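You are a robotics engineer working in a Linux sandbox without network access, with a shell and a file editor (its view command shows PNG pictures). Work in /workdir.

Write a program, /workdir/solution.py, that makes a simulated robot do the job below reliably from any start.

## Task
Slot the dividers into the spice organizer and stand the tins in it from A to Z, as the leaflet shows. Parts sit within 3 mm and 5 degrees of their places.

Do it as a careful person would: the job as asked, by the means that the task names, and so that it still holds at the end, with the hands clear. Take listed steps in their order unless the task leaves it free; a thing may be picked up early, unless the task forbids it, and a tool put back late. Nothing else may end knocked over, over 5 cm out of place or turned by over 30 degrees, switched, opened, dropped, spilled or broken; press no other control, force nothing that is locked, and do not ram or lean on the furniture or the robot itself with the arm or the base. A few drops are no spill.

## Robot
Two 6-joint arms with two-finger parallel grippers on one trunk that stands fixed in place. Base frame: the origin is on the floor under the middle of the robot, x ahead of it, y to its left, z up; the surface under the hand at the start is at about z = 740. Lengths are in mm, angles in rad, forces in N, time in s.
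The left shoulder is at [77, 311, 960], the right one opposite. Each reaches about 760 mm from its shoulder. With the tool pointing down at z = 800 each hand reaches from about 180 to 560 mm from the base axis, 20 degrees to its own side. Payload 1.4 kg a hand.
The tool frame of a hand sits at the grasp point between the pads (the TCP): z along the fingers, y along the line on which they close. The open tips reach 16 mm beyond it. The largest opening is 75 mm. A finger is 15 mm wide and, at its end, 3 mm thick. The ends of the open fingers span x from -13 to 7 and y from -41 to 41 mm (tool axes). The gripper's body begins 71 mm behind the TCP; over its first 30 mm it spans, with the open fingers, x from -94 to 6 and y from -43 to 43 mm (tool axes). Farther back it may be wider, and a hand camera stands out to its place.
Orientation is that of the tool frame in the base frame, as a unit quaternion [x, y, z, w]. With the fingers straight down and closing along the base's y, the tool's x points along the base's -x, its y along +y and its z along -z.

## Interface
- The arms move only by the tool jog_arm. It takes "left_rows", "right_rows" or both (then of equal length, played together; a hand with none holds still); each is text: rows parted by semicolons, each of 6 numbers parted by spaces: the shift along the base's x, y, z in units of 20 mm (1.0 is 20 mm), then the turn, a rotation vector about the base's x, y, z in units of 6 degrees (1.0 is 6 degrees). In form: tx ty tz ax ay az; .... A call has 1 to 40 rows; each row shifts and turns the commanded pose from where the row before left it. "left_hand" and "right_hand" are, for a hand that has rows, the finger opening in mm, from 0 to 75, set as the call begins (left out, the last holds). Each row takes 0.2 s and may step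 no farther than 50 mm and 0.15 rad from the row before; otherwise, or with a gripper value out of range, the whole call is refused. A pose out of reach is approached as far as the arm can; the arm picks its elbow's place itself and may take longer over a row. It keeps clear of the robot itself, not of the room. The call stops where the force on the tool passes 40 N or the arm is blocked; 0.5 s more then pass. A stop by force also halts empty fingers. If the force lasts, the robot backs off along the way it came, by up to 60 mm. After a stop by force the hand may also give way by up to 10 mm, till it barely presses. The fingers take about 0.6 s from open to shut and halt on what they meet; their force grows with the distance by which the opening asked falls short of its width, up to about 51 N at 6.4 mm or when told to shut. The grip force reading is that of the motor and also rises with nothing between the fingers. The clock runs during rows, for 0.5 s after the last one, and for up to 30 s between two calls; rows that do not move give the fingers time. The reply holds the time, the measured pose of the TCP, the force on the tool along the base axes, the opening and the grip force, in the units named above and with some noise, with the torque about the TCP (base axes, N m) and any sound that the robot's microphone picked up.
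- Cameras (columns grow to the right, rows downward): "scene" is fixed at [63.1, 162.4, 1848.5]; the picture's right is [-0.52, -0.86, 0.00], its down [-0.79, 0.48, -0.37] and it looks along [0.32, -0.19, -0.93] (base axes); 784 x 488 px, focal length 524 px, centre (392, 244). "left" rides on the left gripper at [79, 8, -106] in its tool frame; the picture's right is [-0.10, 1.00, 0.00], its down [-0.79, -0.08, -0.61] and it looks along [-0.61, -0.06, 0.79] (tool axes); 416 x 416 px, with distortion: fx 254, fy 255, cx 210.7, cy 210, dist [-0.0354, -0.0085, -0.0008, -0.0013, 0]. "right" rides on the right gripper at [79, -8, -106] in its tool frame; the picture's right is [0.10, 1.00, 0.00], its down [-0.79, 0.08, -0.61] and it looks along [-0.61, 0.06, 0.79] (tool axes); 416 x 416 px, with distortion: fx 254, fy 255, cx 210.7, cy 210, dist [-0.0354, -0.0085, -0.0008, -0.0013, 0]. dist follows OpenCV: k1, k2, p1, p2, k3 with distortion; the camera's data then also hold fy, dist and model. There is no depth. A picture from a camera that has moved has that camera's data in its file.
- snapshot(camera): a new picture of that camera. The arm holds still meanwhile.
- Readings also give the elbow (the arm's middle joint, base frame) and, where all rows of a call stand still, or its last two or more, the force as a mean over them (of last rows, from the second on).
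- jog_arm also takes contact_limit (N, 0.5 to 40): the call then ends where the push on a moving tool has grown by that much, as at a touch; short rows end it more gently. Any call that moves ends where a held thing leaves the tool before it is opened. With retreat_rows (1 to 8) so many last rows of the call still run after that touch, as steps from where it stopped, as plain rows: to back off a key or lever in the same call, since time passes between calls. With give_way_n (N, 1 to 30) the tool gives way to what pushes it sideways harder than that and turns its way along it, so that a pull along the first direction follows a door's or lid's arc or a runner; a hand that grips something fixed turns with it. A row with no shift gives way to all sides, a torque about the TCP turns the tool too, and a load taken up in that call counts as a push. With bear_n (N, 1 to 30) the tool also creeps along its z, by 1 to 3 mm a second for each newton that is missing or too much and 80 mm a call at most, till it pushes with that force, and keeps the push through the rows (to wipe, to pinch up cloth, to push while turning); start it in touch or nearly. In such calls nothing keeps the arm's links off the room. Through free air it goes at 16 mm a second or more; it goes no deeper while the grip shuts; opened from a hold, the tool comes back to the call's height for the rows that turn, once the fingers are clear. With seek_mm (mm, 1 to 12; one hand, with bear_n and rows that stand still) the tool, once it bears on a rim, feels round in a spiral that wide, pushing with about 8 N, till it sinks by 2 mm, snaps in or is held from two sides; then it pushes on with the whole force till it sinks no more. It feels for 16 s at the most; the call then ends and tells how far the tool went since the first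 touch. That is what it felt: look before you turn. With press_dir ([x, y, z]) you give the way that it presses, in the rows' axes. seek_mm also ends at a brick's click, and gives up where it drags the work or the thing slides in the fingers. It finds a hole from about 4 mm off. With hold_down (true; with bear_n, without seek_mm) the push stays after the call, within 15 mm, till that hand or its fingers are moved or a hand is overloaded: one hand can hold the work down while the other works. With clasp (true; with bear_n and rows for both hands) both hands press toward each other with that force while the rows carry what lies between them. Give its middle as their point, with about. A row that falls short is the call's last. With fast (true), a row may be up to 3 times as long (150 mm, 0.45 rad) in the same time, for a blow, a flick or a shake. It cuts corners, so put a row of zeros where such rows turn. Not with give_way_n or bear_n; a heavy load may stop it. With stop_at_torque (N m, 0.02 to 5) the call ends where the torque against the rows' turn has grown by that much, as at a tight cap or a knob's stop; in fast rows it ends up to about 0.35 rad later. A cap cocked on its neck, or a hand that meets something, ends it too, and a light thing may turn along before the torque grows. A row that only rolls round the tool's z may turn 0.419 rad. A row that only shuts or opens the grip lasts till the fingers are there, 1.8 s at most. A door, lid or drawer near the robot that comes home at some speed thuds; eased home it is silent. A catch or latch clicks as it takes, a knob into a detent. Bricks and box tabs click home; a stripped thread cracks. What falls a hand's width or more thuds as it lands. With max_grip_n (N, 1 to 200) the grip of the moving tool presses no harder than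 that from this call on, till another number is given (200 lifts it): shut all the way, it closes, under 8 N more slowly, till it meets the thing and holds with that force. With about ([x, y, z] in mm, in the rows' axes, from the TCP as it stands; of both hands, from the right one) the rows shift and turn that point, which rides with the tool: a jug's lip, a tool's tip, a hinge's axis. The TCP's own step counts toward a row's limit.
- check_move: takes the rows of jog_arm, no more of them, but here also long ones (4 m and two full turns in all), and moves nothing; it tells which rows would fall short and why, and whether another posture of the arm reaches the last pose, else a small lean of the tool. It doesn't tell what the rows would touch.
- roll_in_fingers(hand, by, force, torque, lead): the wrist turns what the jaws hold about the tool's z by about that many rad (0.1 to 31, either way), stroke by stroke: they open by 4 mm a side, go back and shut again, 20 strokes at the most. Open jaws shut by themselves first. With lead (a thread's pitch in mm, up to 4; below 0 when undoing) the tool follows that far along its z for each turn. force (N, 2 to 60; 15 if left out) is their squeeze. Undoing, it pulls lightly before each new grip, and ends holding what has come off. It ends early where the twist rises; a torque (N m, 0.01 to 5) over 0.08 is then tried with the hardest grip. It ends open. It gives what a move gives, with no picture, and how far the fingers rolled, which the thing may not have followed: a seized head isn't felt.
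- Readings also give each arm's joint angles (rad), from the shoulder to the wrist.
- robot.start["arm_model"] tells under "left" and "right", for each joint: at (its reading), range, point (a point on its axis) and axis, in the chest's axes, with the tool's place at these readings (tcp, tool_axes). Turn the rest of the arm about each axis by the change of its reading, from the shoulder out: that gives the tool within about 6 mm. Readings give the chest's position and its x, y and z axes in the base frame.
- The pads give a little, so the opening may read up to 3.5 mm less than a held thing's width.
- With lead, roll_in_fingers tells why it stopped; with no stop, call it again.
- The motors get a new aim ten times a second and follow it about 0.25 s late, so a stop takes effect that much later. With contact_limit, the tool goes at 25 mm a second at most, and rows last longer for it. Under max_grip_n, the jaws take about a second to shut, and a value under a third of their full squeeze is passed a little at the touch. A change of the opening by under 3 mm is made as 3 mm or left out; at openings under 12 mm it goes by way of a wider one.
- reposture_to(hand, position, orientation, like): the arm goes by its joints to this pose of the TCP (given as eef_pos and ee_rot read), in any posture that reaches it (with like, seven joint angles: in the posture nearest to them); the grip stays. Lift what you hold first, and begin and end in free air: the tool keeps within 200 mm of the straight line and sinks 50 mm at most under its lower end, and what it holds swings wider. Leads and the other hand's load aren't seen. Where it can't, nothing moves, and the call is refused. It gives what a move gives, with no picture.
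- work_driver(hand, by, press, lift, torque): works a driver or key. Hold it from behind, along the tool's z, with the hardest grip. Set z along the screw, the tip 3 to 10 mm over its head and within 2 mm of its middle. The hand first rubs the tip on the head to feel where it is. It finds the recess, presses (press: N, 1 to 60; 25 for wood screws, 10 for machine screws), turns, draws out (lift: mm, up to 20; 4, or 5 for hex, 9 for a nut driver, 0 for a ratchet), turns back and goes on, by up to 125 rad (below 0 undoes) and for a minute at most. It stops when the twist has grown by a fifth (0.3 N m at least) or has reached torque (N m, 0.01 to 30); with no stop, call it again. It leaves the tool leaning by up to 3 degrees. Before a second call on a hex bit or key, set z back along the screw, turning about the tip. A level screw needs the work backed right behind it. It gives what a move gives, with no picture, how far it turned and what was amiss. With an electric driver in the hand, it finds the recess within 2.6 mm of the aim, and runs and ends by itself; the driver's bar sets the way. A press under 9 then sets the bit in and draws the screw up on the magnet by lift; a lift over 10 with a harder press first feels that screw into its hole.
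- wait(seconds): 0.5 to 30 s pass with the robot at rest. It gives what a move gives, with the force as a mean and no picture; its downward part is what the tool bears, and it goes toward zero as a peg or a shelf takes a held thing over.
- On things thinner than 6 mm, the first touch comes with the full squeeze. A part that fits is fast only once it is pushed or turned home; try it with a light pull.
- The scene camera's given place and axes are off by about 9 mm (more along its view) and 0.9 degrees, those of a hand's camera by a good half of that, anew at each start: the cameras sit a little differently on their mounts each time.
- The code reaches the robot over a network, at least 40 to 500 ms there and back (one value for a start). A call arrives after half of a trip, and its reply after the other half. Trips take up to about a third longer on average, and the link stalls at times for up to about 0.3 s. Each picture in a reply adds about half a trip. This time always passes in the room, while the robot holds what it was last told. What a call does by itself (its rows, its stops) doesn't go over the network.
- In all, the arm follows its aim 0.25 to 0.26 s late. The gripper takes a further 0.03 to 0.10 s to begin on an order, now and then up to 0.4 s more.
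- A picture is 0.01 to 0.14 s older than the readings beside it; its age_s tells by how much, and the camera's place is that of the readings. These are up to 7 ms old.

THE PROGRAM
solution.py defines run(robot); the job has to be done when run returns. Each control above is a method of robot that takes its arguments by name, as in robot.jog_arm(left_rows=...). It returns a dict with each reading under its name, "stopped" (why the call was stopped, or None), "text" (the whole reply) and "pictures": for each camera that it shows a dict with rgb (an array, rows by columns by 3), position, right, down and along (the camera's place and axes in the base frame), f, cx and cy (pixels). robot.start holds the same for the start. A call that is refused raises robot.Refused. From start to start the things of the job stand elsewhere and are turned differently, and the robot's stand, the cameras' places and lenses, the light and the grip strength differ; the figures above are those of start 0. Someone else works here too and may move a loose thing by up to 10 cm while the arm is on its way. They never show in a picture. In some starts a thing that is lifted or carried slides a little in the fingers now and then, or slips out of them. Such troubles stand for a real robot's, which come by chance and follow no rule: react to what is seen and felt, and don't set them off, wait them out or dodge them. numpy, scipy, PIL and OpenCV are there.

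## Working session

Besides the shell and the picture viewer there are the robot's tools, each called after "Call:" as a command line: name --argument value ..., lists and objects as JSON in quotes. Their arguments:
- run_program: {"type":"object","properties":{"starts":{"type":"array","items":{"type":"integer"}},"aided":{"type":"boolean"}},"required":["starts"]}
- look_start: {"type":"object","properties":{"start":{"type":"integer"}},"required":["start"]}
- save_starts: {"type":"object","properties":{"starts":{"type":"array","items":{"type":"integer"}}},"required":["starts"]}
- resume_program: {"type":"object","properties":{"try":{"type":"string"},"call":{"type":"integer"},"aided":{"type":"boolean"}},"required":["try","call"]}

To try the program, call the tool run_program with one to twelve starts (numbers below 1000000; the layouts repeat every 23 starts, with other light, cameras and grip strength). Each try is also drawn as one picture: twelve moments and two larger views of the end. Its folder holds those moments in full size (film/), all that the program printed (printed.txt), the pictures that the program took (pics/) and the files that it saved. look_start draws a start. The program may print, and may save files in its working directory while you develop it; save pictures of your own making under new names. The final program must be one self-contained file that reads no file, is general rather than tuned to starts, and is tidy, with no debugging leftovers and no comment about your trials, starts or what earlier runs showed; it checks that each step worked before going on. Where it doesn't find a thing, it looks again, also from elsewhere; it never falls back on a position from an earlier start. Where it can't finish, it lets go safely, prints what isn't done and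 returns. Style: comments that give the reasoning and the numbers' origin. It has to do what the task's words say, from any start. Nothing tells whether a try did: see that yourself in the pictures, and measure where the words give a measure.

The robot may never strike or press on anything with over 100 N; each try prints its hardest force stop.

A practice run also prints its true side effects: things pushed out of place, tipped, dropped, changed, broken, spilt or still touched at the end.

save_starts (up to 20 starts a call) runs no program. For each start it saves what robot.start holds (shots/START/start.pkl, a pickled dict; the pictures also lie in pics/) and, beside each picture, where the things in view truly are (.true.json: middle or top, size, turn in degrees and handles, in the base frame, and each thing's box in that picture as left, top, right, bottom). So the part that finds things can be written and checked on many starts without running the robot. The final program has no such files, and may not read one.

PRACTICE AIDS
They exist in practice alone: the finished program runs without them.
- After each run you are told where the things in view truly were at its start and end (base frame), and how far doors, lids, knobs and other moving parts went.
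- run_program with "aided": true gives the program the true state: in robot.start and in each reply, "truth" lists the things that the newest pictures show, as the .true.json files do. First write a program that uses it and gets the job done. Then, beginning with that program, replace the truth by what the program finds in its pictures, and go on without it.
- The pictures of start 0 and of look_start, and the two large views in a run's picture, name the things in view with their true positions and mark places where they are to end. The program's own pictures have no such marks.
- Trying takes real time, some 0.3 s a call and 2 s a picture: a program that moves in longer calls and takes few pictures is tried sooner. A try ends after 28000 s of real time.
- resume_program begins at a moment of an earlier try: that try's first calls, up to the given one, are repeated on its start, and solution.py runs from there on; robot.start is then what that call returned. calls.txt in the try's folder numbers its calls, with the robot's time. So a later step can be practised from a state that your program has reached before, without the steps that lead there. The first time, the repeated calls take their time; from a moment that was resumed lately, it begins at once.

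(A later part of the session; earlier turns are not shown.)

```bash
cd /workdir && cat m/j_divider.py
```

```text
# ---------------------------------------------------------------- slotting the dividers in

HOVER = pose(z=SLOT_DEPTH + 18)          # where a divider waits over its place


@dataclass
class Threading:
    """The stops of a divider on its way into the grooves: those for the first end, and those for the second.

    The grooves leave 0.3 mm of play, less than the arm can aim. But it gives way by 1 to 3 mm for each
    newton, so each end is pressed on the wall and wiped over its groove, at a slant so that one edge
    catches. A stop gives the first end's lower corner (x from the groove's back, y from its middle, z
    from the rim), then the divider's yaw, tilt and roll in degrees. A corner inside the wood means a push.
    """
    half: float
    start: float = -2.8          # where the first end comes down: just on the rim, or inside the wall
    bearing: float = 5.0         # how hard it then bears on the groove's back

    def __post_init__(self):
        self.wide = 1 + (self.half - SHORT_HALF) / 220       # the farther from the wrist, the more an end lags
        self.degree = 2 * self.half * DEG                    # how far one degree moves the second end

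    def first(self):
        x, wide, degree = self.start, self.wide, self.degree
        tilt = 6 * wide - 1                                  # the long divider has to clear the nearest short one
        return np.array([(x, -3 * wide, 3, 4, tilt, 7),      # hover beside the groove,
                         (x, -3 * wide, -2.5, 4, tilt, 7),   # come down
                         (x, 7 * wide, -3, 6, tilt, 7),      # and wipe across;
                         (1, 7 * wide, -4, 6, tilt, 3),      # if it is inside the wall, bear on that
                         (1, -8 * wide, -4, 5.5, tilt, 3),   # and wipe back;
                         (3, -5 * wide, -5, 2.5, tilt, 3),   # turn straight while the edge stays caught;
                         (4, 0, -5.5, 1.5, 5, 3),            # at the groove's back, the second end is over its lips
                         (self.bearing, 0, -6, 4 * wide / degree, 9 / degree, 3)])

    def second(self, lags=(0.0, 0.0)):
        """Bearing on the groove's back lifts both ends by their lags. Landing lifts the first end by 2 mm more."""
        wide, degree = self.wide, self.degree
        near, far = -7 - lags[0], -2 - wide - lags[1]
        return np.array([self.first()[-1],
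                         (self.bearing, 0, near, 4 * wide / degree, (far - near) / degree, 4),
                         (self.bearing, 0, near, -8 * wide / degree, (far - near) / degree, 4),
                         (3, 0, near - 1, -2 / degree, 0, 1),
                         (1, 0, near - 3, 0, 0, 0)])


def threadings(shape):
    """The ways to try, in turn. Landing on the rim would turn the long divider in the fingers, so that comes last."""
    starts = (-7.0, -2.8) if shape is LONG_SHAPE else (-2.8, -7.0)
    return [Threading(shape.half[0], start, bearing) for start in starts for bearing in (5.0, 7.0)]


def over_slot(half, stop):
    """A divider's pose in its slot's frame at one of those stops."""
    (x, y, z), (yaw, tilt, roll) = stop[:3], stop[3:] * DEG
    return pose(half + x, y, SLOT_DEPTH + z) @ turn("z", yaw) @ turn("y", tilt) @ turn("x", -roll) @ pose(-half)


def wipe(arm, slot, stops):
    """Lead the held divider through the stops, its ends moving by 1.5 mm a row at most."""
    half, rows = arm.part.shape.half[0], []
    for a, b in zip(stops, stops[1:]):
        way = max(np.abs(b - a).max(), np.abs(b - a)[3:5].max() * half * DEG)
        rows += list(np.linspace(a, b, int(way / 1.5) + 2)[1:])
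    tools = [slot @ over_slot(half, row) @ inverse(arm.held) for row in rows]
    return not arm.play([arm.joints_for(tool) for tool in between(arm.aim, tools[0], 5) + tools[1:]], rest=0, touching=True)


def slips_of(arm):
    """Poses in the tool frame to which the divider may have slid and turned; neighbours are 9 mm apart at its ends."""
    pad, half = pose(*apply(inverse(arm.held), PAD)), arm.part.shape.half[0]
    turns = np.arange(-6, 7) * 9 / half
    return [arm.held @ pose(z=-slide) @ pad @ turn("y", angle) @ inverse(pad)
            for slide, angle in product((0, 8, 16), turns[np.abs(turns) < 40 * DEG])]


def gauge(arm, doubt, seated=False):
    """Measure how the divider sits in the fingers, and return the organizer's pose.

    The hand's own camera looks along the divider and tells only where it is sideways. The other hand's
    camera looks at its face and tells the rest. Both see the organizer, which ties them together.
    """
    own, side, shape, tool = arm.look(), arm.other.look(), arm.part.shape, arm.tool
    box = locate_box(own, arm.bench)
    arm.bench.move_box(box)
    side.cover_part(shape, tool @ arm.held)
    side.cover_hand(tool, arm.opening)
    seen_tool = locate_box(side, arm.bench) @ inverse(box) @ tool
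    side.develop()
    side.cover_hand(seen_tool, arm.opening, sides=[np.sign(apply(inverse(tool), side.camera[:3, 3])[1])])
    # A slip has to fit clearly better to be believed. A seated divider is too well hidden to look for one.
    guesses = [(arm.held, doubt, 1.15)] + [(held, 3, 1) for held in slips_of(arm) if not seated]
    blocks, options = box_shape(arm.bench).blocks, []
    for held, spread, trust in guesses:
        outside = Partly(shape, blocks, inverse(box) @ tool @ held)
        found, fit = locate(side, seen_tool @ held, outside, sliding(arm, spread))
        options.append((trust * fit.support * filled(side, found, shape) ** 2, fit.share, found))
    _, share, found = max(options, key=lambda option: option[0])
    say('   gauge', getattr(side, 'index', ''), np.argmax([o[0] for o in options]), round(share, 2), round(filled(side, found, shape), 2), tw(inverse(seen_tool @ arm.held) @ found))
    if share < 0.17:             # the divider itself gives 0.25 or more
        raise Trouble(f"it cannot be seen how the {arm.part.name} sits in the fingers")
    own.covered[:] = 0
    before_fingers = Partly(shape, [((-300, -20, -20), (12, 20, 60))], pose(-apply(inverse(arm.held), PAD)[0]))
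    found, _ = locate(own, tool @ inverse(seen_tool) @ found, before_fingers,
                      spread_of((0.1, 0.4, 0.1), (0.3, 0.05, 0.3)), search=False)
    arm.held = inverse(tool) @ found
    return box


def corners_in(arm, slot):
    """Where the lower corners of both ends are: along the slot and across it from their places, and over the rim."""
    ends = np.outer([1, -1], [arm.part.shape.half[0], 0, 0])
    seen = apply(inverse(slot) @ arm.tool @ arm.held, ends) - ends - [0, 0, SLOT_DEPTH]
    say('  ends', seen.ravel().round(1), 'F', slot[:3, :3].T @ arm.force, 'held', tw(inverse(arm.held))[[0, 2]], round(np.arcsin(arm.held[2, 0]) / DEG, 1))
    return seen


def push_home(arm, slot):
    """Slide the threaded divider down to the floor, rocking it a little where it binds."""
    for depth in (18, 30, SLOT_DEPTH + 5):
        for rocking in range(3):
            level = slot @ pose(z=SLOT_DEPTH - depth)
            rocks = [pose(x, y) @ turn("x", y * DEG) for x, y in ((2, 2), (-2, 2), (-2, -2), (2, -2))] * (rocking > 0)
            arm.slide(*[level @ rock @ inverse(arm.held) for rock in (*rocks, pose())], step=3, touching=True)
            height = (inverse(slot) @ arm.tool @ arm.held)[2, 3]
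            say('  depth', depth, rocking, round(height, 1), arm.force)
            if height < max(SLOT_DEPTH - depth + 4, 1.5):
                break
        else:
            return False
    return True


def shifted(arm, grip):
    """Whether the divider has slid or turned so far that the fingers no longer hold it firmly."""
    now = inverse(arm.held)
    return abs((apply(now, PAD) - apply(grip, PAD))[2]) > 7 or now[:3, 2] @ grip[:3, 2] < np.cos(9 * DEG)


def on_rim(slot, side):
    """The pose in which a divider stands on the rim, well beside its grooves."""
    return slot @ pose(y=15 * side, z=SLOT_DEPTH)


def take_anew(arm, slot, grip, opening):
    """Stand the divider on the rim and move the fingers back to their grip. Between them it cannot fall over."""
    rest = on_rim(slot, side=-np.sign(apply(inverse(slot), arm.other.tool[:3, 3])[1]))
    arm.slide(pose(z=15) @ rest @ inverse(arm.held), step=4, rest=0)
    arm.settle(pose(z=4) @ rest @ inverse(arm.held), step=3)
    touch_down(arm, rest, 9)
    arm.slide(arm.tool, step=3, rest=0)
    arm.grip(opening)
    arm.settle(rest @ grip, step=3, tolerance=1.5)
    arm.grip(0)
    arm.held = inverse(squared(inverse(rest) @ arm.tool, arm.part.shape))
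    arm.slide(pose(z=10) @ arm.aim, slot @ HOVER @ inverse(arm.held), step=4)


def thread(arm, home, grip, opening, way):
    """One attempt to get both ends into their grooves and the divider down on the floor."""
    half, first = way.half, way.first()
    slot = gauge(arm, 3) @ home
    if shifted(arm, grip):
        print(f"the {arm.part.name} has shifted in the fingers")
        take_anew(arm, slot, grip, opening)
        slot = gauge(arm, 3) @ home
    arm.slide(slot @ pose(z=4) @ over_slot(half, first[0]) @ inverse(arm.held), step=5)
    slot = gauge(arm, 1) @ home
    say('  hover', corners_in(arm, slot)[0, 2].round(1))
    if shifted(arm, grip):
        return False
    arm.slide(slot @ over_slot(half, first[0]) @ inverse(arm.held), step=2, rest=0, touching=True)
    if not wipe(arm, slot, first):
        return False
    slot = gauge(arm, 2) @ home
    ends = corners_in(arm, slot)
    aimed = apply(over_slot(half, first[-1]), [(half, 0, 0), (-half, 0, 0)])[:, 2] - SLOT_DEPTH
    lags = np.clip(ends[:, 2] - aimed, -1, 6)
    say('  lags', lags)
    if shifted(arm, grip) or ends[0, 0] < -2 or ends[0, 2] > -1.5 or not wipe(arm, slot, way.second(lags)):
        return False
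    slot = gauge(arm, 2) @ home
    if shifted(arm, grip) or corners_in(arm, slot)[:, 2].max() > -3 or not push_home(arm, slot):
        return False
    return corners_in(arm, gauge(arm, 1.5, seated=True) @ home)[:, 2].max() < 4 - SLOT_DEPTH


def post_watcher(arm, slot, margin):
    """Bring the other hand to where its camera looks at the held divider's face."""
    watcher, middle = arm.other, slot[:3, 3] + [0, 0, SLOT_DEPTH + 5]
    outward = np.arctan2(*(middle - shoulder(watcher.hand))[1::-1])
    facing = outward + wrapped(heading_of(slot) + np.pi / 2 - outward, np.pi)
    distance = 270 + 0.3 * arm.part.shape.half[0]
    for extra in (0, 20, 40):
        tool = viewpoint(watcher, middle, distance, facing, 25 * DEG, watcher.obstacles(), margin + extra)
        if tool is not None:
            say('watch', round(yaw_of(tool) / DEG), round(facing / DEG), round(np.arccos(-tool[2, 2]) / DEG), round(np.linalg.norm((tool @ arm.other.mount)[:3, 3] - middle)))
            with suppress(Trouble):
                return watcher.travel(tool, make_way=False, opening=75)
    raise Trouble("the other hand cannot get a view of the divider")


def watch(arm):
    """The other hand's picture, in which this hand and its load are left out."""
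    side = arm.other.look()
    side.cover_hand(arm.tool, arm.opening)
    if arm.part is not None:
        side.cover_part(arm.part.shape, arm.tool @ arm.held)
    return side


def height_in_grooves(picture, bench, part, highest):
    """How far over the floor a divider's higher end is, up to about this height; infinite if it is not seen there."""
    box, blocks, options = locate_box(picture, bench), box_shape(bench, but=part).blocks, []
    for z in np.arange(0, highest + 3, 3):
        place = pose(z=z) @ part.home
        found, fit = locate(picture, box @ place, Partly(part.shape, blocks, place),
                            spread_of((0.2, 0.2, 1.5), (0.1, 0.4, 0.02)), search=False)
        ends = apply(inverse(box @ part.home) @ found, np.outer([1, -1], [part.shape.half[0], 0, 0]))
        options.append((fit.support * (1.15 if z == 0 else 1), fit.share, ends[:, 2].max()))
    _, share, height = max(options)
    say('  in grooves', part.name, getattr(picture, 'index', ''), round(share, 2), round(height, 1), round(max(options)[0]))
    return height if share > 0.22 else np.inf        # a divider that is there gives 0.29 or more


def seat(arm, home, grip, opening):
    """Let go of a divider that binds in its grooves. Free of the hand's strain it drops, or else it is pressed down."""
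    part, bench = arm.part, arm.bench
    height = SLOT_DEPTH + corners_in(arm, bench.box @ home)[:, 2].max() + 5
    let_go(arm, opening, home)
    on_edge = pose(z=DIVIDER_HEIGHT - apply(grip, FINGER_CORNERS)[:, 2].min()) @ grip
    for push in (6, 12, None):       # about as many newtons
        height = height_in_grooves(watch(arm), bench, part, height)
        part.done = height < 2.5
        if part.done:
            return
        if push is None or np.isinf(height):
            raise Stuck(f"the {part.name} is wedged in the organizer")
        touch = locate_box(arm.look(), bench) @ home @ on_edge
        arm.grip(0)
        arm.settle(pose(z=height + 5) @ touch)
        arm.slide(pose(z=-push) @ touch, step=2, touching=True)
        say('  pressed', (inverse(touch) @ arm.tool)[:3, 3], (arm.tool - touch)[:3, 3], arm.force)
        arm.rise()


def withdraw(arm, home):
    """Draw the divider out of the grooves and tell whether that worked. If the organizer comes along, put both back."""
    bench, start = arm.bench, arm.tool
    lift = max(12, 6 - corners_in(arm, bench.box @ home)[:, 2].min())
    arm.slide(start, pose(z=lift) @ start, step=4)
    box, fit = locate(arm.look(), bench.box, box_shape(bench), spread_of((4, 4, 8), (3, 2, 1)))
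    lifted = apply(box, corners_of((*-BOX_HALF, 0), (*BOX_HALF, 0)))[:, 2].max() - TABLE_Z
    say('  withdrawn', round(lift), round(fit.share, 2), round(lifted, 1))
    if fit.share < 0.2 or lifted > 7:        # standing on the table, it gives 0.34 or more and 4 mm at most
        arm.slide(start, step=2, touching=True)
        return False
    arm.slide(bench.box @ home @ HOVER @ inverse(arm.held), step=4)
    return True


def check_others(arm):
    """Make sure that the dividers which are in have stayed in their grooves."""
    picture = watch(arm)
    for part in [part for part in arm.bench.parts if part.done]:
        if height_in_grooves(picture, arm.bench, part, 0) > 3:
            part.home, part.done, part.lost = None, False, True
            raise Missing(f"a {part.name} has come out of its grooves")


def slot_in(arm, home, grip, opening):
    """Thread the held divider into its grooves and let it go."""
    bench = arm.bench
    arm.travel(bench.box @ home @ HOVER @ inverse(arm.held))
    for attempt, way in enumerate(threadings(arm.part.shape)):
        if attempt % 2 == 0:
            post_watcher(arm, bench.box @ home, 16 + 5 * attempt)
        if attempt and arm.part.shape is LONG_SHAPE:
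            check_others(arm)
        if thread(arm, home, grip, opening, way):
            say('RESULT', arm.part.name, attempt, True)
            arm.part.done = True
            return let_go(arm, opening, home)
        say('RESULT', arm.part.name, attempt, False)
        # Past half its height the notches interlock, and drawing a divider out would take others along.
        deep = corners_in(arm, bench.box @ home)[:, 2].max() < -DIVIDER_HEIGHT / 2 - 3
        if deep or not withdraw(arm, home):
            return seat(arm, home, grip, opening)
    raise Trouble(f"the {arm.part.name} does not go in")
```

```bash
cd /workdir && cat m/k_main.py
```

```text
# ---------------------------------------------------------------- choosing hand, grip and way

@dataclass
class Handling:
    """How one kind of part is held."""
    grips: np.ndarray            # tool poses in the part's frame
    costs: np.ndarray            # how awkward each grip is in itself
    usual: int                   # so many of them suit a standing part; the rest are for one that has fallen
    yaws: np.ndarray             # the turns about its upright that leave it the same
    wide: float                  # the opening in the open
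    narrow: float                # the opening in the organizer
    moves: list                  # the poses through which it goes on its way in, from its place
    flat: np.ndarray             # its pose when it lies along x, from the point under its middle
    footprint: tuple             # the half sides of what it then covers, with the fingers beside it


def divider_handling(shape, offsets):
    """Close to the robot's deck the hand has to roll aside; the divider then follows the pads as they shut."""
    grips = np.array([*product(offsets, [25], range(0, 46, 5), [0]), *product(offsets, [28], (0, 15), (17, -17, 28, -28))])
    offsets, _, leans, rolls = np.abs(grips.T)
    way = threadings(shape)[0]
    moves = [over_slot(way.half, stop) for stop in (*way.first(), *way.second())]
    flat = pose(y=DIVIDER_HEIGHT / 2, z=DIVIDER_HALF) @ turn("x", np.pi / 2)
    return Handling(np.array([grip_at(*grip) for grip in grips]), offsets / 10 + ((leans - 10) / 25) ** 2 + rolls / 4,
                    len(grips), np.array([0, np.pi]), 20, 14, moves, flat, (shape.half[0], DIVIDER_HEIGHT / 2 + 10))


def tin_handling():
    """Grips as x, z, lean, roll and cost. The pads go 13 mm below the lid, so that the tips stay above the dividers."""
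    grips = [(0, 57, lean, 0, (lean / 35) ** 2) for lean in range(0, 66, 5)]
    # At the end of the reach, only a grip high up on the lid keeps the camera off the table.
    grips += [(0, 63, 69, 0, 5), (4, 63, 69, 0, 7), (0, 67, 73, 0, 8), (4, 67, 73, 0, 10)]
    usual = len(grips)
    # A lying tin can be taken with the camera over its lid and stood up; one on its lid, by its foot and laid down.
    grips += [(-2, 55, lean, 0, 3) for lean in (-45, -52)] + [(0, 13, lean, 0, 3) for lean in (135, 215, 225, 235)]
    # Taken a little above its middle, a lying tin can be laid down another way.
    grips += [(side * (3 + lean // 40 * 4), 35, side * 90 + lean, roll, 2 + abs(roll) / 10 + lean // 40)
              for side, lean, roll in product((1, -1), (0, 20, 35, 45, 54), (0, 20, -20))]
    flat = pose(x=-TIN_HEIGHT / 2, z=TIN_RADIUS) @ turn("y", np.pi / 2)
    return Handling(np.array([grip_at(*grip[:4]) for grip in grips]), np.array(grips)[:, 4],
                    usual, np.arange(0, 360, 7.5) * DEG, 56, 48, [], flat, (TIN_HEIGHT / 2, TIN_RADIUS + 10))


# A short divider is best held by its middle. The long one is held between two of the short ones.
HANDLING = {SHORT_SHAPE: divider_handling(SHORT_SHAPE, (0, 15, 28)),
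            LONG_SHAPE: divider_handling(LONG_SHAPE, (-22, -27, -32, 23, 28, 33)), TIN_SHAPE: tin_handling()}
RELAY_COST = 6.0                 # for setting a part down on the way


def bare_spots(bench, part, half, headings, most):
    """Places between the arms on which something with these half sides could stand clear of all but the part."""
    grid, room = bench.bare
    things = np.array([other.pose[:2, 3] for other in bench.parts if other.pose is not None] + [bench.box[:2, 3]])
    along = np.linspace(-1, 1, 9)[:, None] * [half[0] - half[1], 0, 0]
    points = grid[::3, ::3][(room[::3, ::3] > 20) & (grid[::3, ::3, 0] > min(things[:, 0].min(), 300))]
    spots, solids = [], bench.solids(but=[part])
    for point in sorted(points, key=lambda point: max(np.linalg.norm(point - shoulder(hand)) for hand in SIDE)):
        if len(spots) < most and all(apart(pose(*point), spot) > 40 for spot in spots):
            for spot in pose(*point) @ turn("z", np.array(headings) * DEG):
                foot = apply(spot, along)
                cells = np.clip(np.rint((foot - grid[0, 0])[:, :2] / BARE_STEP).astype(int), 0, np.array(room.shape) - 1)
                if min(room[tuple(cells.T)].min(), *(solid.distance(foot).min() - 12 for solid in solids)) > half[1] + 10:
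                    spots.append(spot)
    return spots


def relay_spots(bench, part):
    """Poses in which the part could be put down on its way."""
    how = HANDLING[part.shape]
    standing = bare_spots(bench, part, part.shape.half, [0] if part.shape is TIN_SHAPE else range(0, 180, 30), 16)
    lying = bare_spots(bench, part, how.footprint, range(0, 360, 60), 16 * lies(part.pose))
    return standing + [spot @ how.flat for spot in lying]


@dataclass
class Move:
    cost: float
    arm: Arm
    grip: np.ndarray
    start: np.ndarray            # the part's pose, turned so that the grip fits it
    goal: np.ndarray             # the same where it is to stand next
    final: bool = True           # whether that is in the organizer


def plan(arms, bench, part, home):
    """The cheapest next move, if any: straight to the part's place, or first to a spot from which it gets there."""
    how = HANDLING[part.shape]
    grips = how.grips if lies(part.pose) else how.grips[:how.usual]

    def costs_at(place, moves=()):
        opening = how.narrow if within(bench.box, BOX_HALF, place[:3, 3]) else how.wide
        return [grip_costs(arm, part, place, grips, opening, moves) for arm in arms]

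    def cheapest(taking, placing):
        costs = [first + then + how.costs[:len(grips)] for (first, _), (then, _) in zip(taking, placing)]
        k, grip = np.unravel_index(np.argmin(costs), np.shape(costs))
        return Move(costs[k][grip], arms[k], grips[grip], taking[k][1][grip], placing[k][1][grip])

    taking, placing = costs_at(part.pose), costs_at(bench.box @ home, how.moves)
    for arm, (costs, _) in zip(arms, taking):
        if any(holder.part is part for holder in arms):          # then hand and grip are given
            costs[:] = np.inf
        if arm.part is part:
            costs[np.argmin([np.linalg.norm(to_twist(arm.held @ grip) * [1, 1, 1, 99, 99, 99]) for grip in grips])] = 0
    best = cheapest(taking, placing)
    relays = [costs_at(spot) for spot in relay_spots(bench, part)] if best.cost > RELAY_COST + 2 else []
    direct = [cheapest(there, placing).cost for there in relays]
    for there, cost in zip(relays, direct):
        twice = RELAY_COST + min(cheapest(there, further).cost + rest for further, rest in zip(relays, direct))
        move = cheapest(taking, there)
        move.cost, move.final = move.cost + RELAY_COST + min(cost, twice), False
        best = min(best, move, key=lambda option: option.cost)
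    if not np.isfinite(best.cost):
        return None
    say('PLAN', part.name, best.arm.hand, 'lean', round(np.arctan2(-best.grip[0, 2], -best.grip[2, 2]) / DEG), 'x', apply(best.grip, PAD)[0].round(), 'roll', round(np.arcsin(best.grip[1, 2]) / DEG), 'cost', round(best.cost, 1), best.final or (best.goal[:2, 3], lies(best.goal)), part.pose[:2, 3])
    return best


# ---------------------------------------------------------------- picking up what has fallen

SPARE = 12.0                     # the fingertips are to touch what a flat thing lies on, so room is checked higher up
PASSING_OPENING = 26.0           # each arm may be 5 mm off where they meet


def pick_up(arms, part):
    """Take a lying part for which no usual grip will do: a divider by its edges, a tin by its ends or far askew."""
    if part.shape is TIN_SHAPE:
        askew = [(3 * side, 90 * side + lean, roll) for side, lean, roll in product((1, -1), (20, 35, 48), (38, -38))]
        options, opening, spare, own = [(0, 0, 90)] + askew, 75, 0, 0
    else:
        offsets = (-40, -28, 0, 28, 40) if part.shape is SHORT_SHAPE else (-82, -28, 28, 82)
        options, opening, spare = list(product(offsets, range(-30, 46, 15), (90, -90))), 54, SPARE
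        # The best pinch is straight down and leaves most of the divider free for the other hand.
        own = [(lean / 30) ** 2 + abs(x - 40) / 20 for x, lean, _ in options]
    grips = np.array([grip_at(x, part.shape.height / 2, lean, roll) @ pose(z=-5) for x, lean, roll in options])
    costs, places = zip(*[grip_costs(arm, part, pose(z=spare) @ part.pose, grips, opening) for arm in arms])
    costs = np.array(costs) + own
    k, grip = np.unravel_index(costs.argmin(), costs.shape)
    if not np.isfinite(costs[k, grip]):
        raise Trouble(f"neither hand gets at the {part.name}")
    place = pose(z=-spare) @ places[k][grip]
    say('CROSSWISE', arms[k].hand, options[grip], costs[k, grip].round(1), place[:3, 3])
    part.tried.append(place @ grips[grip])
    take(arms[k], part, place, grips[grip], opening)


def hands_apart(tools, openings):
    """The gap between two hands."""
    (first, second), (near, far) = zip(*[(apply(tool, spheres[:, :3]), spheres[:, 3])
                                         for tool, spheres in zip(tools, map(hand_spheres, openings))])
    return (np.linalg.norm(first[:, None] - second, axis=-1) - near[:, None] - far).min()


def meeting(giver):
    """A pose in the air for the pinched divider, and a grip with which the other hand can take it there; or None."""
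    taker, part, how, openings = giver.other, giver.part, HANDLING[giver.part.shape], (giver.opening, PASSING_OPENING)
    x, y, heading, roll = np.array(list(product((310, 380, 450), (-90, 0, 90), range(0, 360, 15), (30, 45, 60)))).T
    places = pose(x, y, CRUISE_Z + 50) @ turn("z", heading * DEG) @ turn("x", np.sign(giver.held[2, 1]) * -roll * DEG)
    grips = np.array([turn("z", yaw) @ grip for yaw in how.yaws for grip in how.grips])
    tools = places[:, None] @ grips
    # Each hand has to reach its pose, and also the one behind it from which it comes or to which it leaves.
    costs = sum(np.maximum(posture_cost(arm, at), posture_cost(arm, at @ pose(z=-110)))
                for arm, at in ((taker, tools), (giver, places[:, None] @ inverse(giver.held))))
    costs += repeating(tools, part.tried) + np.tile(how.costs, len(how.yaws)) / 3
    costs += [5 * np.exp(-hands_apart((inverse(giver.held), grip), openings) / 15) for grip in grips]
    options, cheapest = [], np.argsort(costs, axis=None)[:min(300, np.isfinite(costs).sum())]
    for place, grip in zip(*np.unravel_index(cheapest, costs.shape)):
        both = places[place] @ inverse(giver.held), tools[place, grip]
        read = [forward(arm.hand, arm.joints_for(tool)) for arm, tool in zip((giver, taker), both)]
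        gap = min(hands_apart(both, openings), hands_apart(read, openings) - 10)
        if gap > 5 and clearance(both[0], giver.spheres(), giver.bench.solids(but=[part])) > 20:
            options.append((costs[place, grip] + 10 * np.exp(-gap / 10), place, grip))
    if not options:
        return None
    _, place, grip = min(options)
    say('MEET', x[place], y[place], heading[place], roll[place], apply(grips[grip], PAD).round(), round(lean_of(grips[grip]) / DEG), 'cost', round(min(options)[0], 1))
    yaw, grip = divmod(grip, len(how.grips))
    giver.held = giver.held @ turn("z", how.yaws[yaw])
    return places[place] @ turn("z", how.yaws[yaw]), how.grips[grip]


def pass_on(giver, place, grip):
    """Hand a divider that is pinched by its edges to the other hand, which takes it by its faces."""
    taker, part, lay = giver.other, giver.part, giver.part.pose
    part.tried.append(place @ grip)
    taker.park()
    giver.travel(place @ inverse(giver.held))
    taker.travel(before(place, grip, 110), make_way=False, opening=PASSING_OPENING)
    try:
        part.pose = giver.tool @ giver.held
        taker.slide(before(part.pose, grip, 70))
        sight(taker, taker.look(), part, 4.5)
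        grasp(taker, part, grip, PASSING_OPENING)
    except Trouble:
        taker.slide(taker.aim @ pose(z=-60), before(place, grip, 110))
        raise
    finally:
        part.pose, part.lost = lay, False
    giver.part = None
    giver.grip(60)
    giver.slide(giver.aim @ pose(z=-110))
    giver.park()


# ---------------------------------------------------------------- the job

def advance(arms, bench, part, home):
    """Make the next move that brings a part to its place in the organizer."""
    holder = next((arm for arm in arms if arm.part is part), None)
    if holder is not None and crosswise(inverse(holder.held)):
        met = None if part.shape is TIN_SHAPE else meeting(holder)
        return put_away(arms, bench) if met is None else pass_on(holder, *met)
    how, move = HANDLING[part.shape], plan(arms, bench, part, home)
    if move is None and holder is None and lies(part.pose):
        return pick_up(arms, part)
    if move is None:
        raise Trouble(f"neither arm can bring the {part.name} to its place")
    home = inverse(bench.box) @ move.goal
    if part.home is None:
        if move.arm.part is None:
            inside = within(bench.box, BOX_HALF, part.pose[:3, 3])
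            part.tried.append(move.start @ move.grip)
            take(move.arm, part, move.start, move.grip, how.narrow if inside else how.wide)
        part.tried.append(move.goal @ move.grip)
        if not move.final:
            return set_down(move.arm, move.goal)
        if part.shape is not TIN_SHAPE:
            return slot_in(move.arm, home, squared(move.grip, part.shape), how.narrow)
        stand_in(move.arm, home, how.narrow)
        part.tried.clear()
        if lean_of(move.grip) > 27 * DEG:        # then the next move finds a steeper view of it
            return
    part.tried.append(move.goal @ move.grip)
    centre(move.arm, part, home, move.grip, how.narrow)


def bring(arms, bench, part, home):
    """Bring a part to its place in the organizer. After any trouble, look again and choose anew."""
    trouble, told = None, set()
    for _ in range(12):
        try:
            for arm in arms if trouble else ():
                arm.rise()
            if isinstance(trouble, BoxMoved):
                find_box_again(arms, bench)
            trouble = None
            if part.lost:
                search(arms, bench, part)
            advance(arms, bench, part, home)
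        except Trouble as new:
            trouble = new
            if str(trouble) not in told:
                told.add(str(trouble))
                print(trouble)
            say('TROUBLE', trouble)
        if part.done:
            return part.tried.clear()
        if isinstance(trouble, Missing):
            break
    put_away(arms, bench)


def put_away(arms, bench):
    """Put whatever a hand still holds on a bare spot that it reaches, else where it came from, else on the organizer."""
    for arm in [arm for arm in arms if arm.part is not None]:
        home = bench.box @ dict(steps_of(bench))[arm.part.name]
        last = home if arm.part.shape is TIN_SHAPE else on_rim(home, side=1)
        for spot in relay_spots(bench, arm.part) + [arm.part.pose, last]:
            if arm.part is not None:
                grips = inverse(arm.held)[None]
                (cost,), (place,) = grip_costs(arm, arm.part, pose(z=SPARE) @ spot, grips, arm.opening + 17)
                if np.isfinite(cost):
                    with suppress(Trouble):
                        set_down(arm, pose(z=-SPARE) @ place)


def steps_of(bench):
    """The name of each part with its place in the organizer's frame, in the leaflet's order."""
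    grooves = [pose(x, 0, BOX_FLOOR) @ turn("z", np.pi / 2) for x in GROOVES]
    grooves.sort(key=lambda home: -(bench.box @ home)[1, 3])
    return list(zip([part.name for part in bench.parts], grooves + [pose(z=BOX_FLOOR)] + CELLS))


def open_steps(bench):
    return [(name, home) for name, home in steps_of(bench)
            if not any(part.name == name and part.done and apart(part.home, home) < 10 for part in bench.parts)]


def assemble(arms, bench):
    """Take the open steps in their order. All that follows needs the dividers, but no tin needs another."""
    for name, home in open_steps(bench):
        alike = [part for part in bench.parts if part.name == name]
        part = min(alike, key=lambda part: (part.done, part.lost, part.lost or part.pose[0, 3]))
        checkpoint(arms, part.name)
        bring(arms, bench, part, home)
        if not part.done: say('TROUBLE GIVEN UP', part.name)
        if not part.done and part.shape is not TIN_SHAPE:
            raise Trouble(f"the {part.name} is not in")


def set_up(robot):
    bench = Bench()
    bench.parts = ([Part("short divider", SHORT_SHAPE) for _ in GROOVES] + [Part("long divider", LONG_SHAPE)]
                   + [Part(f"{spice} tin", TIN_SHAPE) for spice in SPICES])
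    arms = [Arm(robot, hand, bench) for hand in SIDE]
    arms[0].other, arms[1].other = arms[1], arms[0]
    return arms, bench


def work(arms, bench):
    """Do what is open, check all tins, and put right what the check found; up to three times over."""
    checks = 0
    for _ in range(7):
        try:
            if bench.bare is None:
                survey(arms, bench)
            assemble(arms, bench)
            if checks == 3:
                return
            checkpoint(arms, 'inspect')
            inspect(arms, bench, dict(steps_of(bench)))
            checks += 1
            if not open_steps(bench):
                return
        except Trouble as trouble:
            print(trouble)
            say('TROUBLE ROUND', trouble)
            if isinstance(trouble, BoxMoved):
                with suppress(Trouble):
                    find_box_again(arms, bench)


def report(bench):
    missing = [part.name for part in bench.parts if not part.done]
    if missing:
        return print("Not done: " + ", ".join(missing))
    homes = dict(steps_of(bench))
    offset, name = max((apart(part.home, homes[part.name]), part.name) for part in bench.parts if part.shape is TIN_SHAPE)
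    print(f"All dividers and tins are in. The {name} is farthest from its place, by {offset:.1f} mm.")


def run(robot):
    arms, bench = set_up(robot)
    try:
        work(arms, bench)
    except Exception as error:       # a wedged part, a refused call or anything unforeseen: nothing is to stay in the hands
        print("Stopping:", repr(error))
        say('EXCEPTION', __import__('traceback').format_exc())
        with suppress(robot.Refused):
            put_away(arms, bench)
    for arm in arms:
        with suppress(Trouble, robot.Refused):
            arm.park()
    report(bench)
```

```bash
cd /workdir && cat m/i_take.py
```

```text
# ---------------------------------------------------------------- taking a part and letting it go

PAD = np.array([-3.0, 0.0, 6.0])         # the middle of a finger's pad in the tool frame


def grip_at(x, z, lean, roll=0):
    """The tool's pose in a part's frame that puts the pads' middle at this point, with the camera on the +x side."""
    return pose(x, 0, z) @ turn("x", roll * DEG) @ hand_pose(np.zeros(3), np.pi, lean * DEG) @ pose(*-PAD)


def crosswise(grip):
    """Whether the jaws close along the part's height: on a divider's edges or a tin's ends."""
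    return abs(grip[2, 1]) > 0.7


def squared(grip, shape):
    """What becomes of a grip as the jaws centre the part and turn it square."""
    axis, pad = 2 if crosswise(grip) else 1, apply(grip, PAD)
    pad[axis] = shape.height / 2 * crosswise(grip)
    rotation, _ = Rotation.align_vectors(np.eye(3)[axis] * np.sign(grip[axis, 1]), grip[:3, 1])
    return frame(rotation.as_matrix() @ grip[:3, :3], pad) @ pose(*-PAD)


def filled(picture, place, shape):
    """The share of a divider's inside that has its colour."""
    pixels = picture.pixels_of(apply(place, shape.core))[None]
    shown = picture.shows(pixels)
    return shape.likeness(picture.sample(pixels))[shown].sum() / (shown.sum() + 1)


def sight(arm, picture, part, doubt):
    """Correct the pose of the part that is to be taken; doubt is how far off it may be."""
    round_one, shape = part.shape is TIN_SHAPE, outside_box(part.shape, arm.bench, part, part.pose)
    if lies(part.pose):
        spread = lying_spread(part.shape, part.pose, doubt)
    else:
        spread = spread_of((doubt, doubt, min(doubt, 3)), (0.4, 0.4, 0.01 if round_one else doubt / 2))
    if round_one:
        found, fit = locate_tin(picture, part.pose, spread, shape)
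        say('   sight', getattr(picture, 'index', ''), round(fit.share, 2), round(fit.support), tw(inverse(part.pose) @ found))
    else:
        found, fit = locate(picture, part.pose, shape, spread, search=doubt > 2)
    if not round_one: say('   filled', filled(picture, found, part.shape))
    if fit.share < 0.22 or not (round_one or filled(picture, found, part.shape) > 0.4):
        part.lost = True
        raise Trouble(f"the {part.name} is not where it was")
    part.pose = levelled(found)


def check_room(arm, part, picture, place, grip):
    """Make sure that no tin has been put where the hand is about to go."""
    notice_tins(arm.bench, [picture])
    if clearance(place @ grip, arm.spheres(), arm.bench.solids(but=[part]), foot=-np.inf) < -2:
        raise Trouble(f"something stands in the way of the {part.name}")


def before(place, grip, distance):
    """The tool's pose so far short of a grip: straight above it, or back along the fingers if the part is askew."""
    return place @ grip @ pose(z=-distance) if lies(place) else pose(z=distance) @ place @ grip


def approach(arm, part, grip):
    """Bring the open fingers round a part. Returns the grip as it is seen to be."""
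    arm.slide(before(part.pose, grip, 35), rest=0)
    for _ in range(3):
        if arm.slide(part.pose @ grip, step=8, rest=3) == "out of reach":
            # The robot keeps the hand off its own deck; the open jaws leave room to stand a little aside.
            arm.slide(pose(x=4) @ arm.aim, pose(x=4) @ part.pose @ grip, step=8, rest=3)
        sight(arm, arm.look(), part, 2)
        seen = inverse(part.pose) @ arm.tool
        say('  at grasp', tw(inverse(grip) @ seen))
        if np.abs(seen - grip)[:3, 3].max() < 7:         # half a pad's width
            return seen
    raise Trouble(f"the fingers do not get round the {part.name}")


def grasp(arm, part, grip, opening):
    """Close the fingers on a part that has just been sighted."""
    seen = approach(arm, part, grip)
    arm.grip(0)
    if abs(arm.opening + 1 - (part.shape.height if crosswise(grip) else 2 * part.shape.half[1])) > 3:
        say('  width', arm.opening)
        arm.grip(opening)
        part.lost = True
        raise Trouble(f"the fingers missed the {part.name}")
    arm.part, arm.held = part, inverse(squared(seen, part.shape))


def take(arm, part, place, grip, opening):
    """Grasp a part and lift it. The place is its pose, turned so that the grip fits it."""
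    hover, steep = arm.raised(before(place, grip, 45 * lies(place))), lies(place) or lean_of(grip) < 32 * DEG
    # From a hand that leans far, the camera sees the lids edge-on; so it first looks from higher up.
    first = None if steep else viewpoint(arm, apply(place, (0, 0, 50)), 200, yaw_of(hover), 25 * DEG, arm.bench.solids())
    arm.travel(hover if first is None else first, opening=opening)
    picture = arm.look()
    part.home, part.pose = None, place
    part.lost = part.shape is TIN_SHAPE and not lies(place)      # a standing tin has to be recognised once more
    check_room(arm, part, picture, place, grip)
    if part.lost or apart(part.pose, place) > 15:
        raise Trouble(f"the {part.name} is not where it was")
    part.pose = pose(*(part.pose - place)[:3, 3]) @ place
    if first is not None:
        arm.travel(arm.raised(part.pose @ grip))
        picture = arm.look()
    sight(arm, picture, part, 3 if part.shape is TIN_SHAPE else 4.5)
    if posture_cost(arm, part.pose @ grip) > posture_cost(arm, place @ grip) + 1.5:
        raise Trouble(f"the {part.name} is harder to reach than it seemed")
    grasp(arm, part, grip, opening)
    arm.slide(pose(z=14) @ arm.aim, step=3, rest=0, touching=True)
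    arm.rise()


def touch_down(arm, place, deepest):
    """Lower the held part until the tool stays behind its command by more than friction explains."""
    for depth in np.arange(1, deepest + 1, 2):
        arm.slide(pose(z=-depth) @ place @ inverse(arm.held), step=2, touching=True)
        if (arm.tool - arm.aim)[2, 3] > 3:
            break
    say('  down', depth, (arm.tool - arm.aim)[:3, 3], tw(inverse(place) @ arm.tool @ arm.held))


def let_go(arm, opening, home=None):
    """Take the push off, open, and rise out of the way."""
    if np.linalg.norm((arm.tool - arm.aim)[:3, 3]) > 0.5:
        arm.slide(arm.tool, step=3, rest=0)
    part, arm.part = arm.part, None
    part.pose, part.home = levelled(arm.tool @ arm.held) if home is None else arm.bench.box @ home, home
    arm.grip(opening)
    arm.rise()


def sliding(arm, doubt):
    """The spread of a part's pose in the fingers: it can only slide and turn between the pads."""
    pad = pose(*apply(inverse(arm.held), PAD))
    if arm.part.shape is TIN_SHAPE:
        return adjoint(pad) @ spread_of((doubt, 0.5, doubt), (0.5, doubt, 0.01))
    return adjoint(pad) @ spread_of((doubt, 0.2, doubt), (0.1, doubt * 40 / arm.part.shape.half[0], 0.05))


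def gauge_tin(arm):
    """Measure how the tin sits in the fingers. Returns the picture, with the tin left out."""
    picture = arm.look().develop()
    found, _ = locate_tin(picture, picture.tool @ arm.held, sliding(arm, 3), slides=(0, 7, 14, 21))
    say('  held', getattr(picture, 'index', ''), round(_.share, 2), round(_.support), (lambda pad: tw(inverse(picture.tool @ arm.held @ pad) @ found @ pad))(pose(*apply(inverse(arm.held), PAD))))
    arm.held = inverse(picture.tool) @ found
    picture.cover_part(TIN_SHAPE, found)
    return picture


def set_down(arm, spot):
    """Put the held part on a bare spot, from which it can be taken with another grip or hand."""
    arm.travel(arm.raised(spot @ inverse(arm.held)))
    picture = gauge_tin(arm) if arm.part.shape is TIN_SHAPE and not crosswise(inverse(arm.held)) else arm.look()
    check_room(arm, arm.part, picture, spot, inverse(arm.held))
    arm.slide(*[pose(z=z) @ spot @ inverse(arm.held) for z in (60, 12)])
    arm.slide(pose(z=6) @ spot @ inverse(arm.held), step=3)
    touch_down(arm, pose(z=4) @ spot, 18)        # the spot may be on the table or on a tray
    let_go(arm, min(arm.opening + 17, 75))


# ---------------------------------------------------------------- standing the tins in

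def stand_in(arm, home, opening):
    """Stand the held tin in its cell."""
    bench, tin = arm.bench, arm.part
    arm.travel(arm.raised(bench.box @ home @ inverse(arm.held)))
    box = locate_box(gauge_tin(arm), bench)
    bench.move_box(box)
    above = [box @ home @ pose(z=z) @ inverse(arm.held) for z in (TIN_HEIGHT + 5, SLOT_DEPTH + 8, SLOT_DEPTH - 10, 1.5)]
    arm.slide(above[0], rest=0)
    for stop in above[1:3]:
        arm.slide(stop, step=6, touching=True)
        say('  entry', (arm.tool - stop)[:3, 3])
        if (arm.tool - stop)[2, 3] > 6:
            raise Trouble(f"the {tin.name} caught on something over its cell")
    # Pressed on the floor, the soft wrist would skid it forward; so it is let go just short of that.
    arm.settle(above[3], step=6)
    say('  down', (arm.tool - above[3])[:3, 3])
    if (arm.tool - above[3])[2, 3] > 8:
        raise Trouble(f"the {tin.name} does not get down to the floor")
    let_go(arm, opening, home)


def tin_in_box(picture, bench, tin, box):
    """The pose in the organizer's frame of a tin that stands in its cell; None if it is not there.

    One picture tells a tin's distance only roughly. Here the floor's known height makes up for that.
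    """
    outside = Partly(TIN_SHAPE, box_shape(bench, but=tin).blocks, tin.home)
    guess = box @ pose(z=0.7) @ tin.home         # the rounded rims make the organizer appear this much too low
    found, fit = locate_tin(picture, guess, spread_of((2.5, 2.5, 0.3), (0.1, 0.1, 0.01)), outside)
    say('   inbox', getattr(picture, 'index', ''), round(fit.share, 2), round(fit.support))
    return pose(*(inverse(box) @ found - tin.home)[:2, 3]) @ tin.home if fit.share > 0.2 else None


TOLERANCE = 1.5                  # of the task's 3 mm; the rest is left for the error of measuring


def centre(arm, tin, home, grip, opening):
    """Shift a tin that stands in its cell until it is seen in the middle. The home is turned so that the grip fits it."""
    bench = arm.bench
    hover = arm.raised(bench.box @ home @ grip)
    if apart(arm.tool, hover) > 10 or abs(wrapped(yaw_of(arm.tool) - yaw_of(hover))) > 0.1:
        arm.travel(hover, opening=opening)
    bias = np.eye(4)
    for tries_left in (3, 2, 1, 0):
        picture = arm.look()
        box = locate_box(picture, bench)
        seen = tin_in_box(picture, bench, tin, box)
        if seen is None:
            tin.home, tin.lost = None, True
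            raise Trouble(f"the {tin.name} does not stand in its cell")
        if tin.inspected:        # several views knew better than this one
            bias, tin.inspected = pose(*(tin.home - seen)[:2, 3]), False
        tin.home = bias @ seen
        say('RESULT', tin.name, 3 - tries_left, (tin.home - home)[:2, 3])
        bench.move_box(box)
        tin.done = apart(tin.home, home) < (TOLERANCE if tries_left else 2.2)
        if tin.done or not tries_left:
            return
        error = (tin.home - home)[:3, 3]
        around = box @ pose(*error) @ home @ grip
        arm.slide(pose(z=25) @ around, rest=0)
        arm.settle(around, tolerance=1.5)
        # As they shut, the jaws push the tin to their middle.
        seen, tool = tin_in_box(arm.look(), bench, tin, box), arm.tool
        aside = 0 if seen is None else (inverse(tool) @ box @ seen)[1, 3]
        arm.grip(0)
        goal = pose(z=1.5) @ pose(*-box[:3, :3] @ error) @ tool @ pose(y=aside)
        arm.settle(goal, step=1, tolerance=0.5)
        say('  shift', round(aside, 1), (arm.tool - goal)[:3, 3])
        arm.grip(opening)
        arm.rise()


def inspect(arms, bench, homes):
    """Measure all tins in the organizer once more, each from both arms' sides. Homes has each tin's proper place.

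    A picture tells well where a tin is across the line of sight, and along it the worse the flatter it looks.
    """
    tins = [part for part in bench.parts if part.shape is TIN_SHAPE and part.home is not None]
    views = {tin: [] for tin in tins}
    for arm, x in product(arms, (-85, 85)):
        picture = arm.view(apply(bench.box, (x, 0, TIN_HEIGHT)), 230, 0, 5)
        box = None if picture is None else locate_box(picture, bench)
        for tin in tins if picture else ():
            lid = box @ pose(*tin.home[:3, 3]) @ pose(z=TIN_HEIGHT)
            if picture.shows(picture.pixels_of(apply(lid, ring(TIN_RADIUS, 0, TinShape.ROUND)))).all():
                views[tin].append((tin_in_box(picture, bench, tin, box), apply(inverse(lid), picture.camera[:3, 3])))
    for tin, seen in views.items():
        # The height of the lid is in doubt by 0.5 mm, which moves it along the line of sight.
        found = [(place[:2, 3], np.linalg.inv(0.1 * np.eye(2) + np.outer(*[0.5 * eye[:2] / eye[2]] * 2)) / (eye @ eye))
                 for place, eye in seen if place is not None]
        if found:
            middle = np.linalg.solve(sum(weight for _, weight in found), sum(weight @ at for at, weight in found))
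            say('INSPECT', tin.name, middle - homes[tin.name][:2, 3], 'was', (tin.home - homes[tin.name])[:2, 3], len(seen), np.array([at - middle for at, _ in found]).round(1).tolist())
            tin.home, tin.inspected = pose(*middle - tin.home[:2, 3]) @ tin.home, True
            tin.done = apart(tin.home, homes[tin.name]) < 1.8
        elif seen:
            say('INSPECT', tin.name, 'gone')
            tin.home, tin.lost, tin.done = None, True, False
    bench.move_box(bench.box)
```

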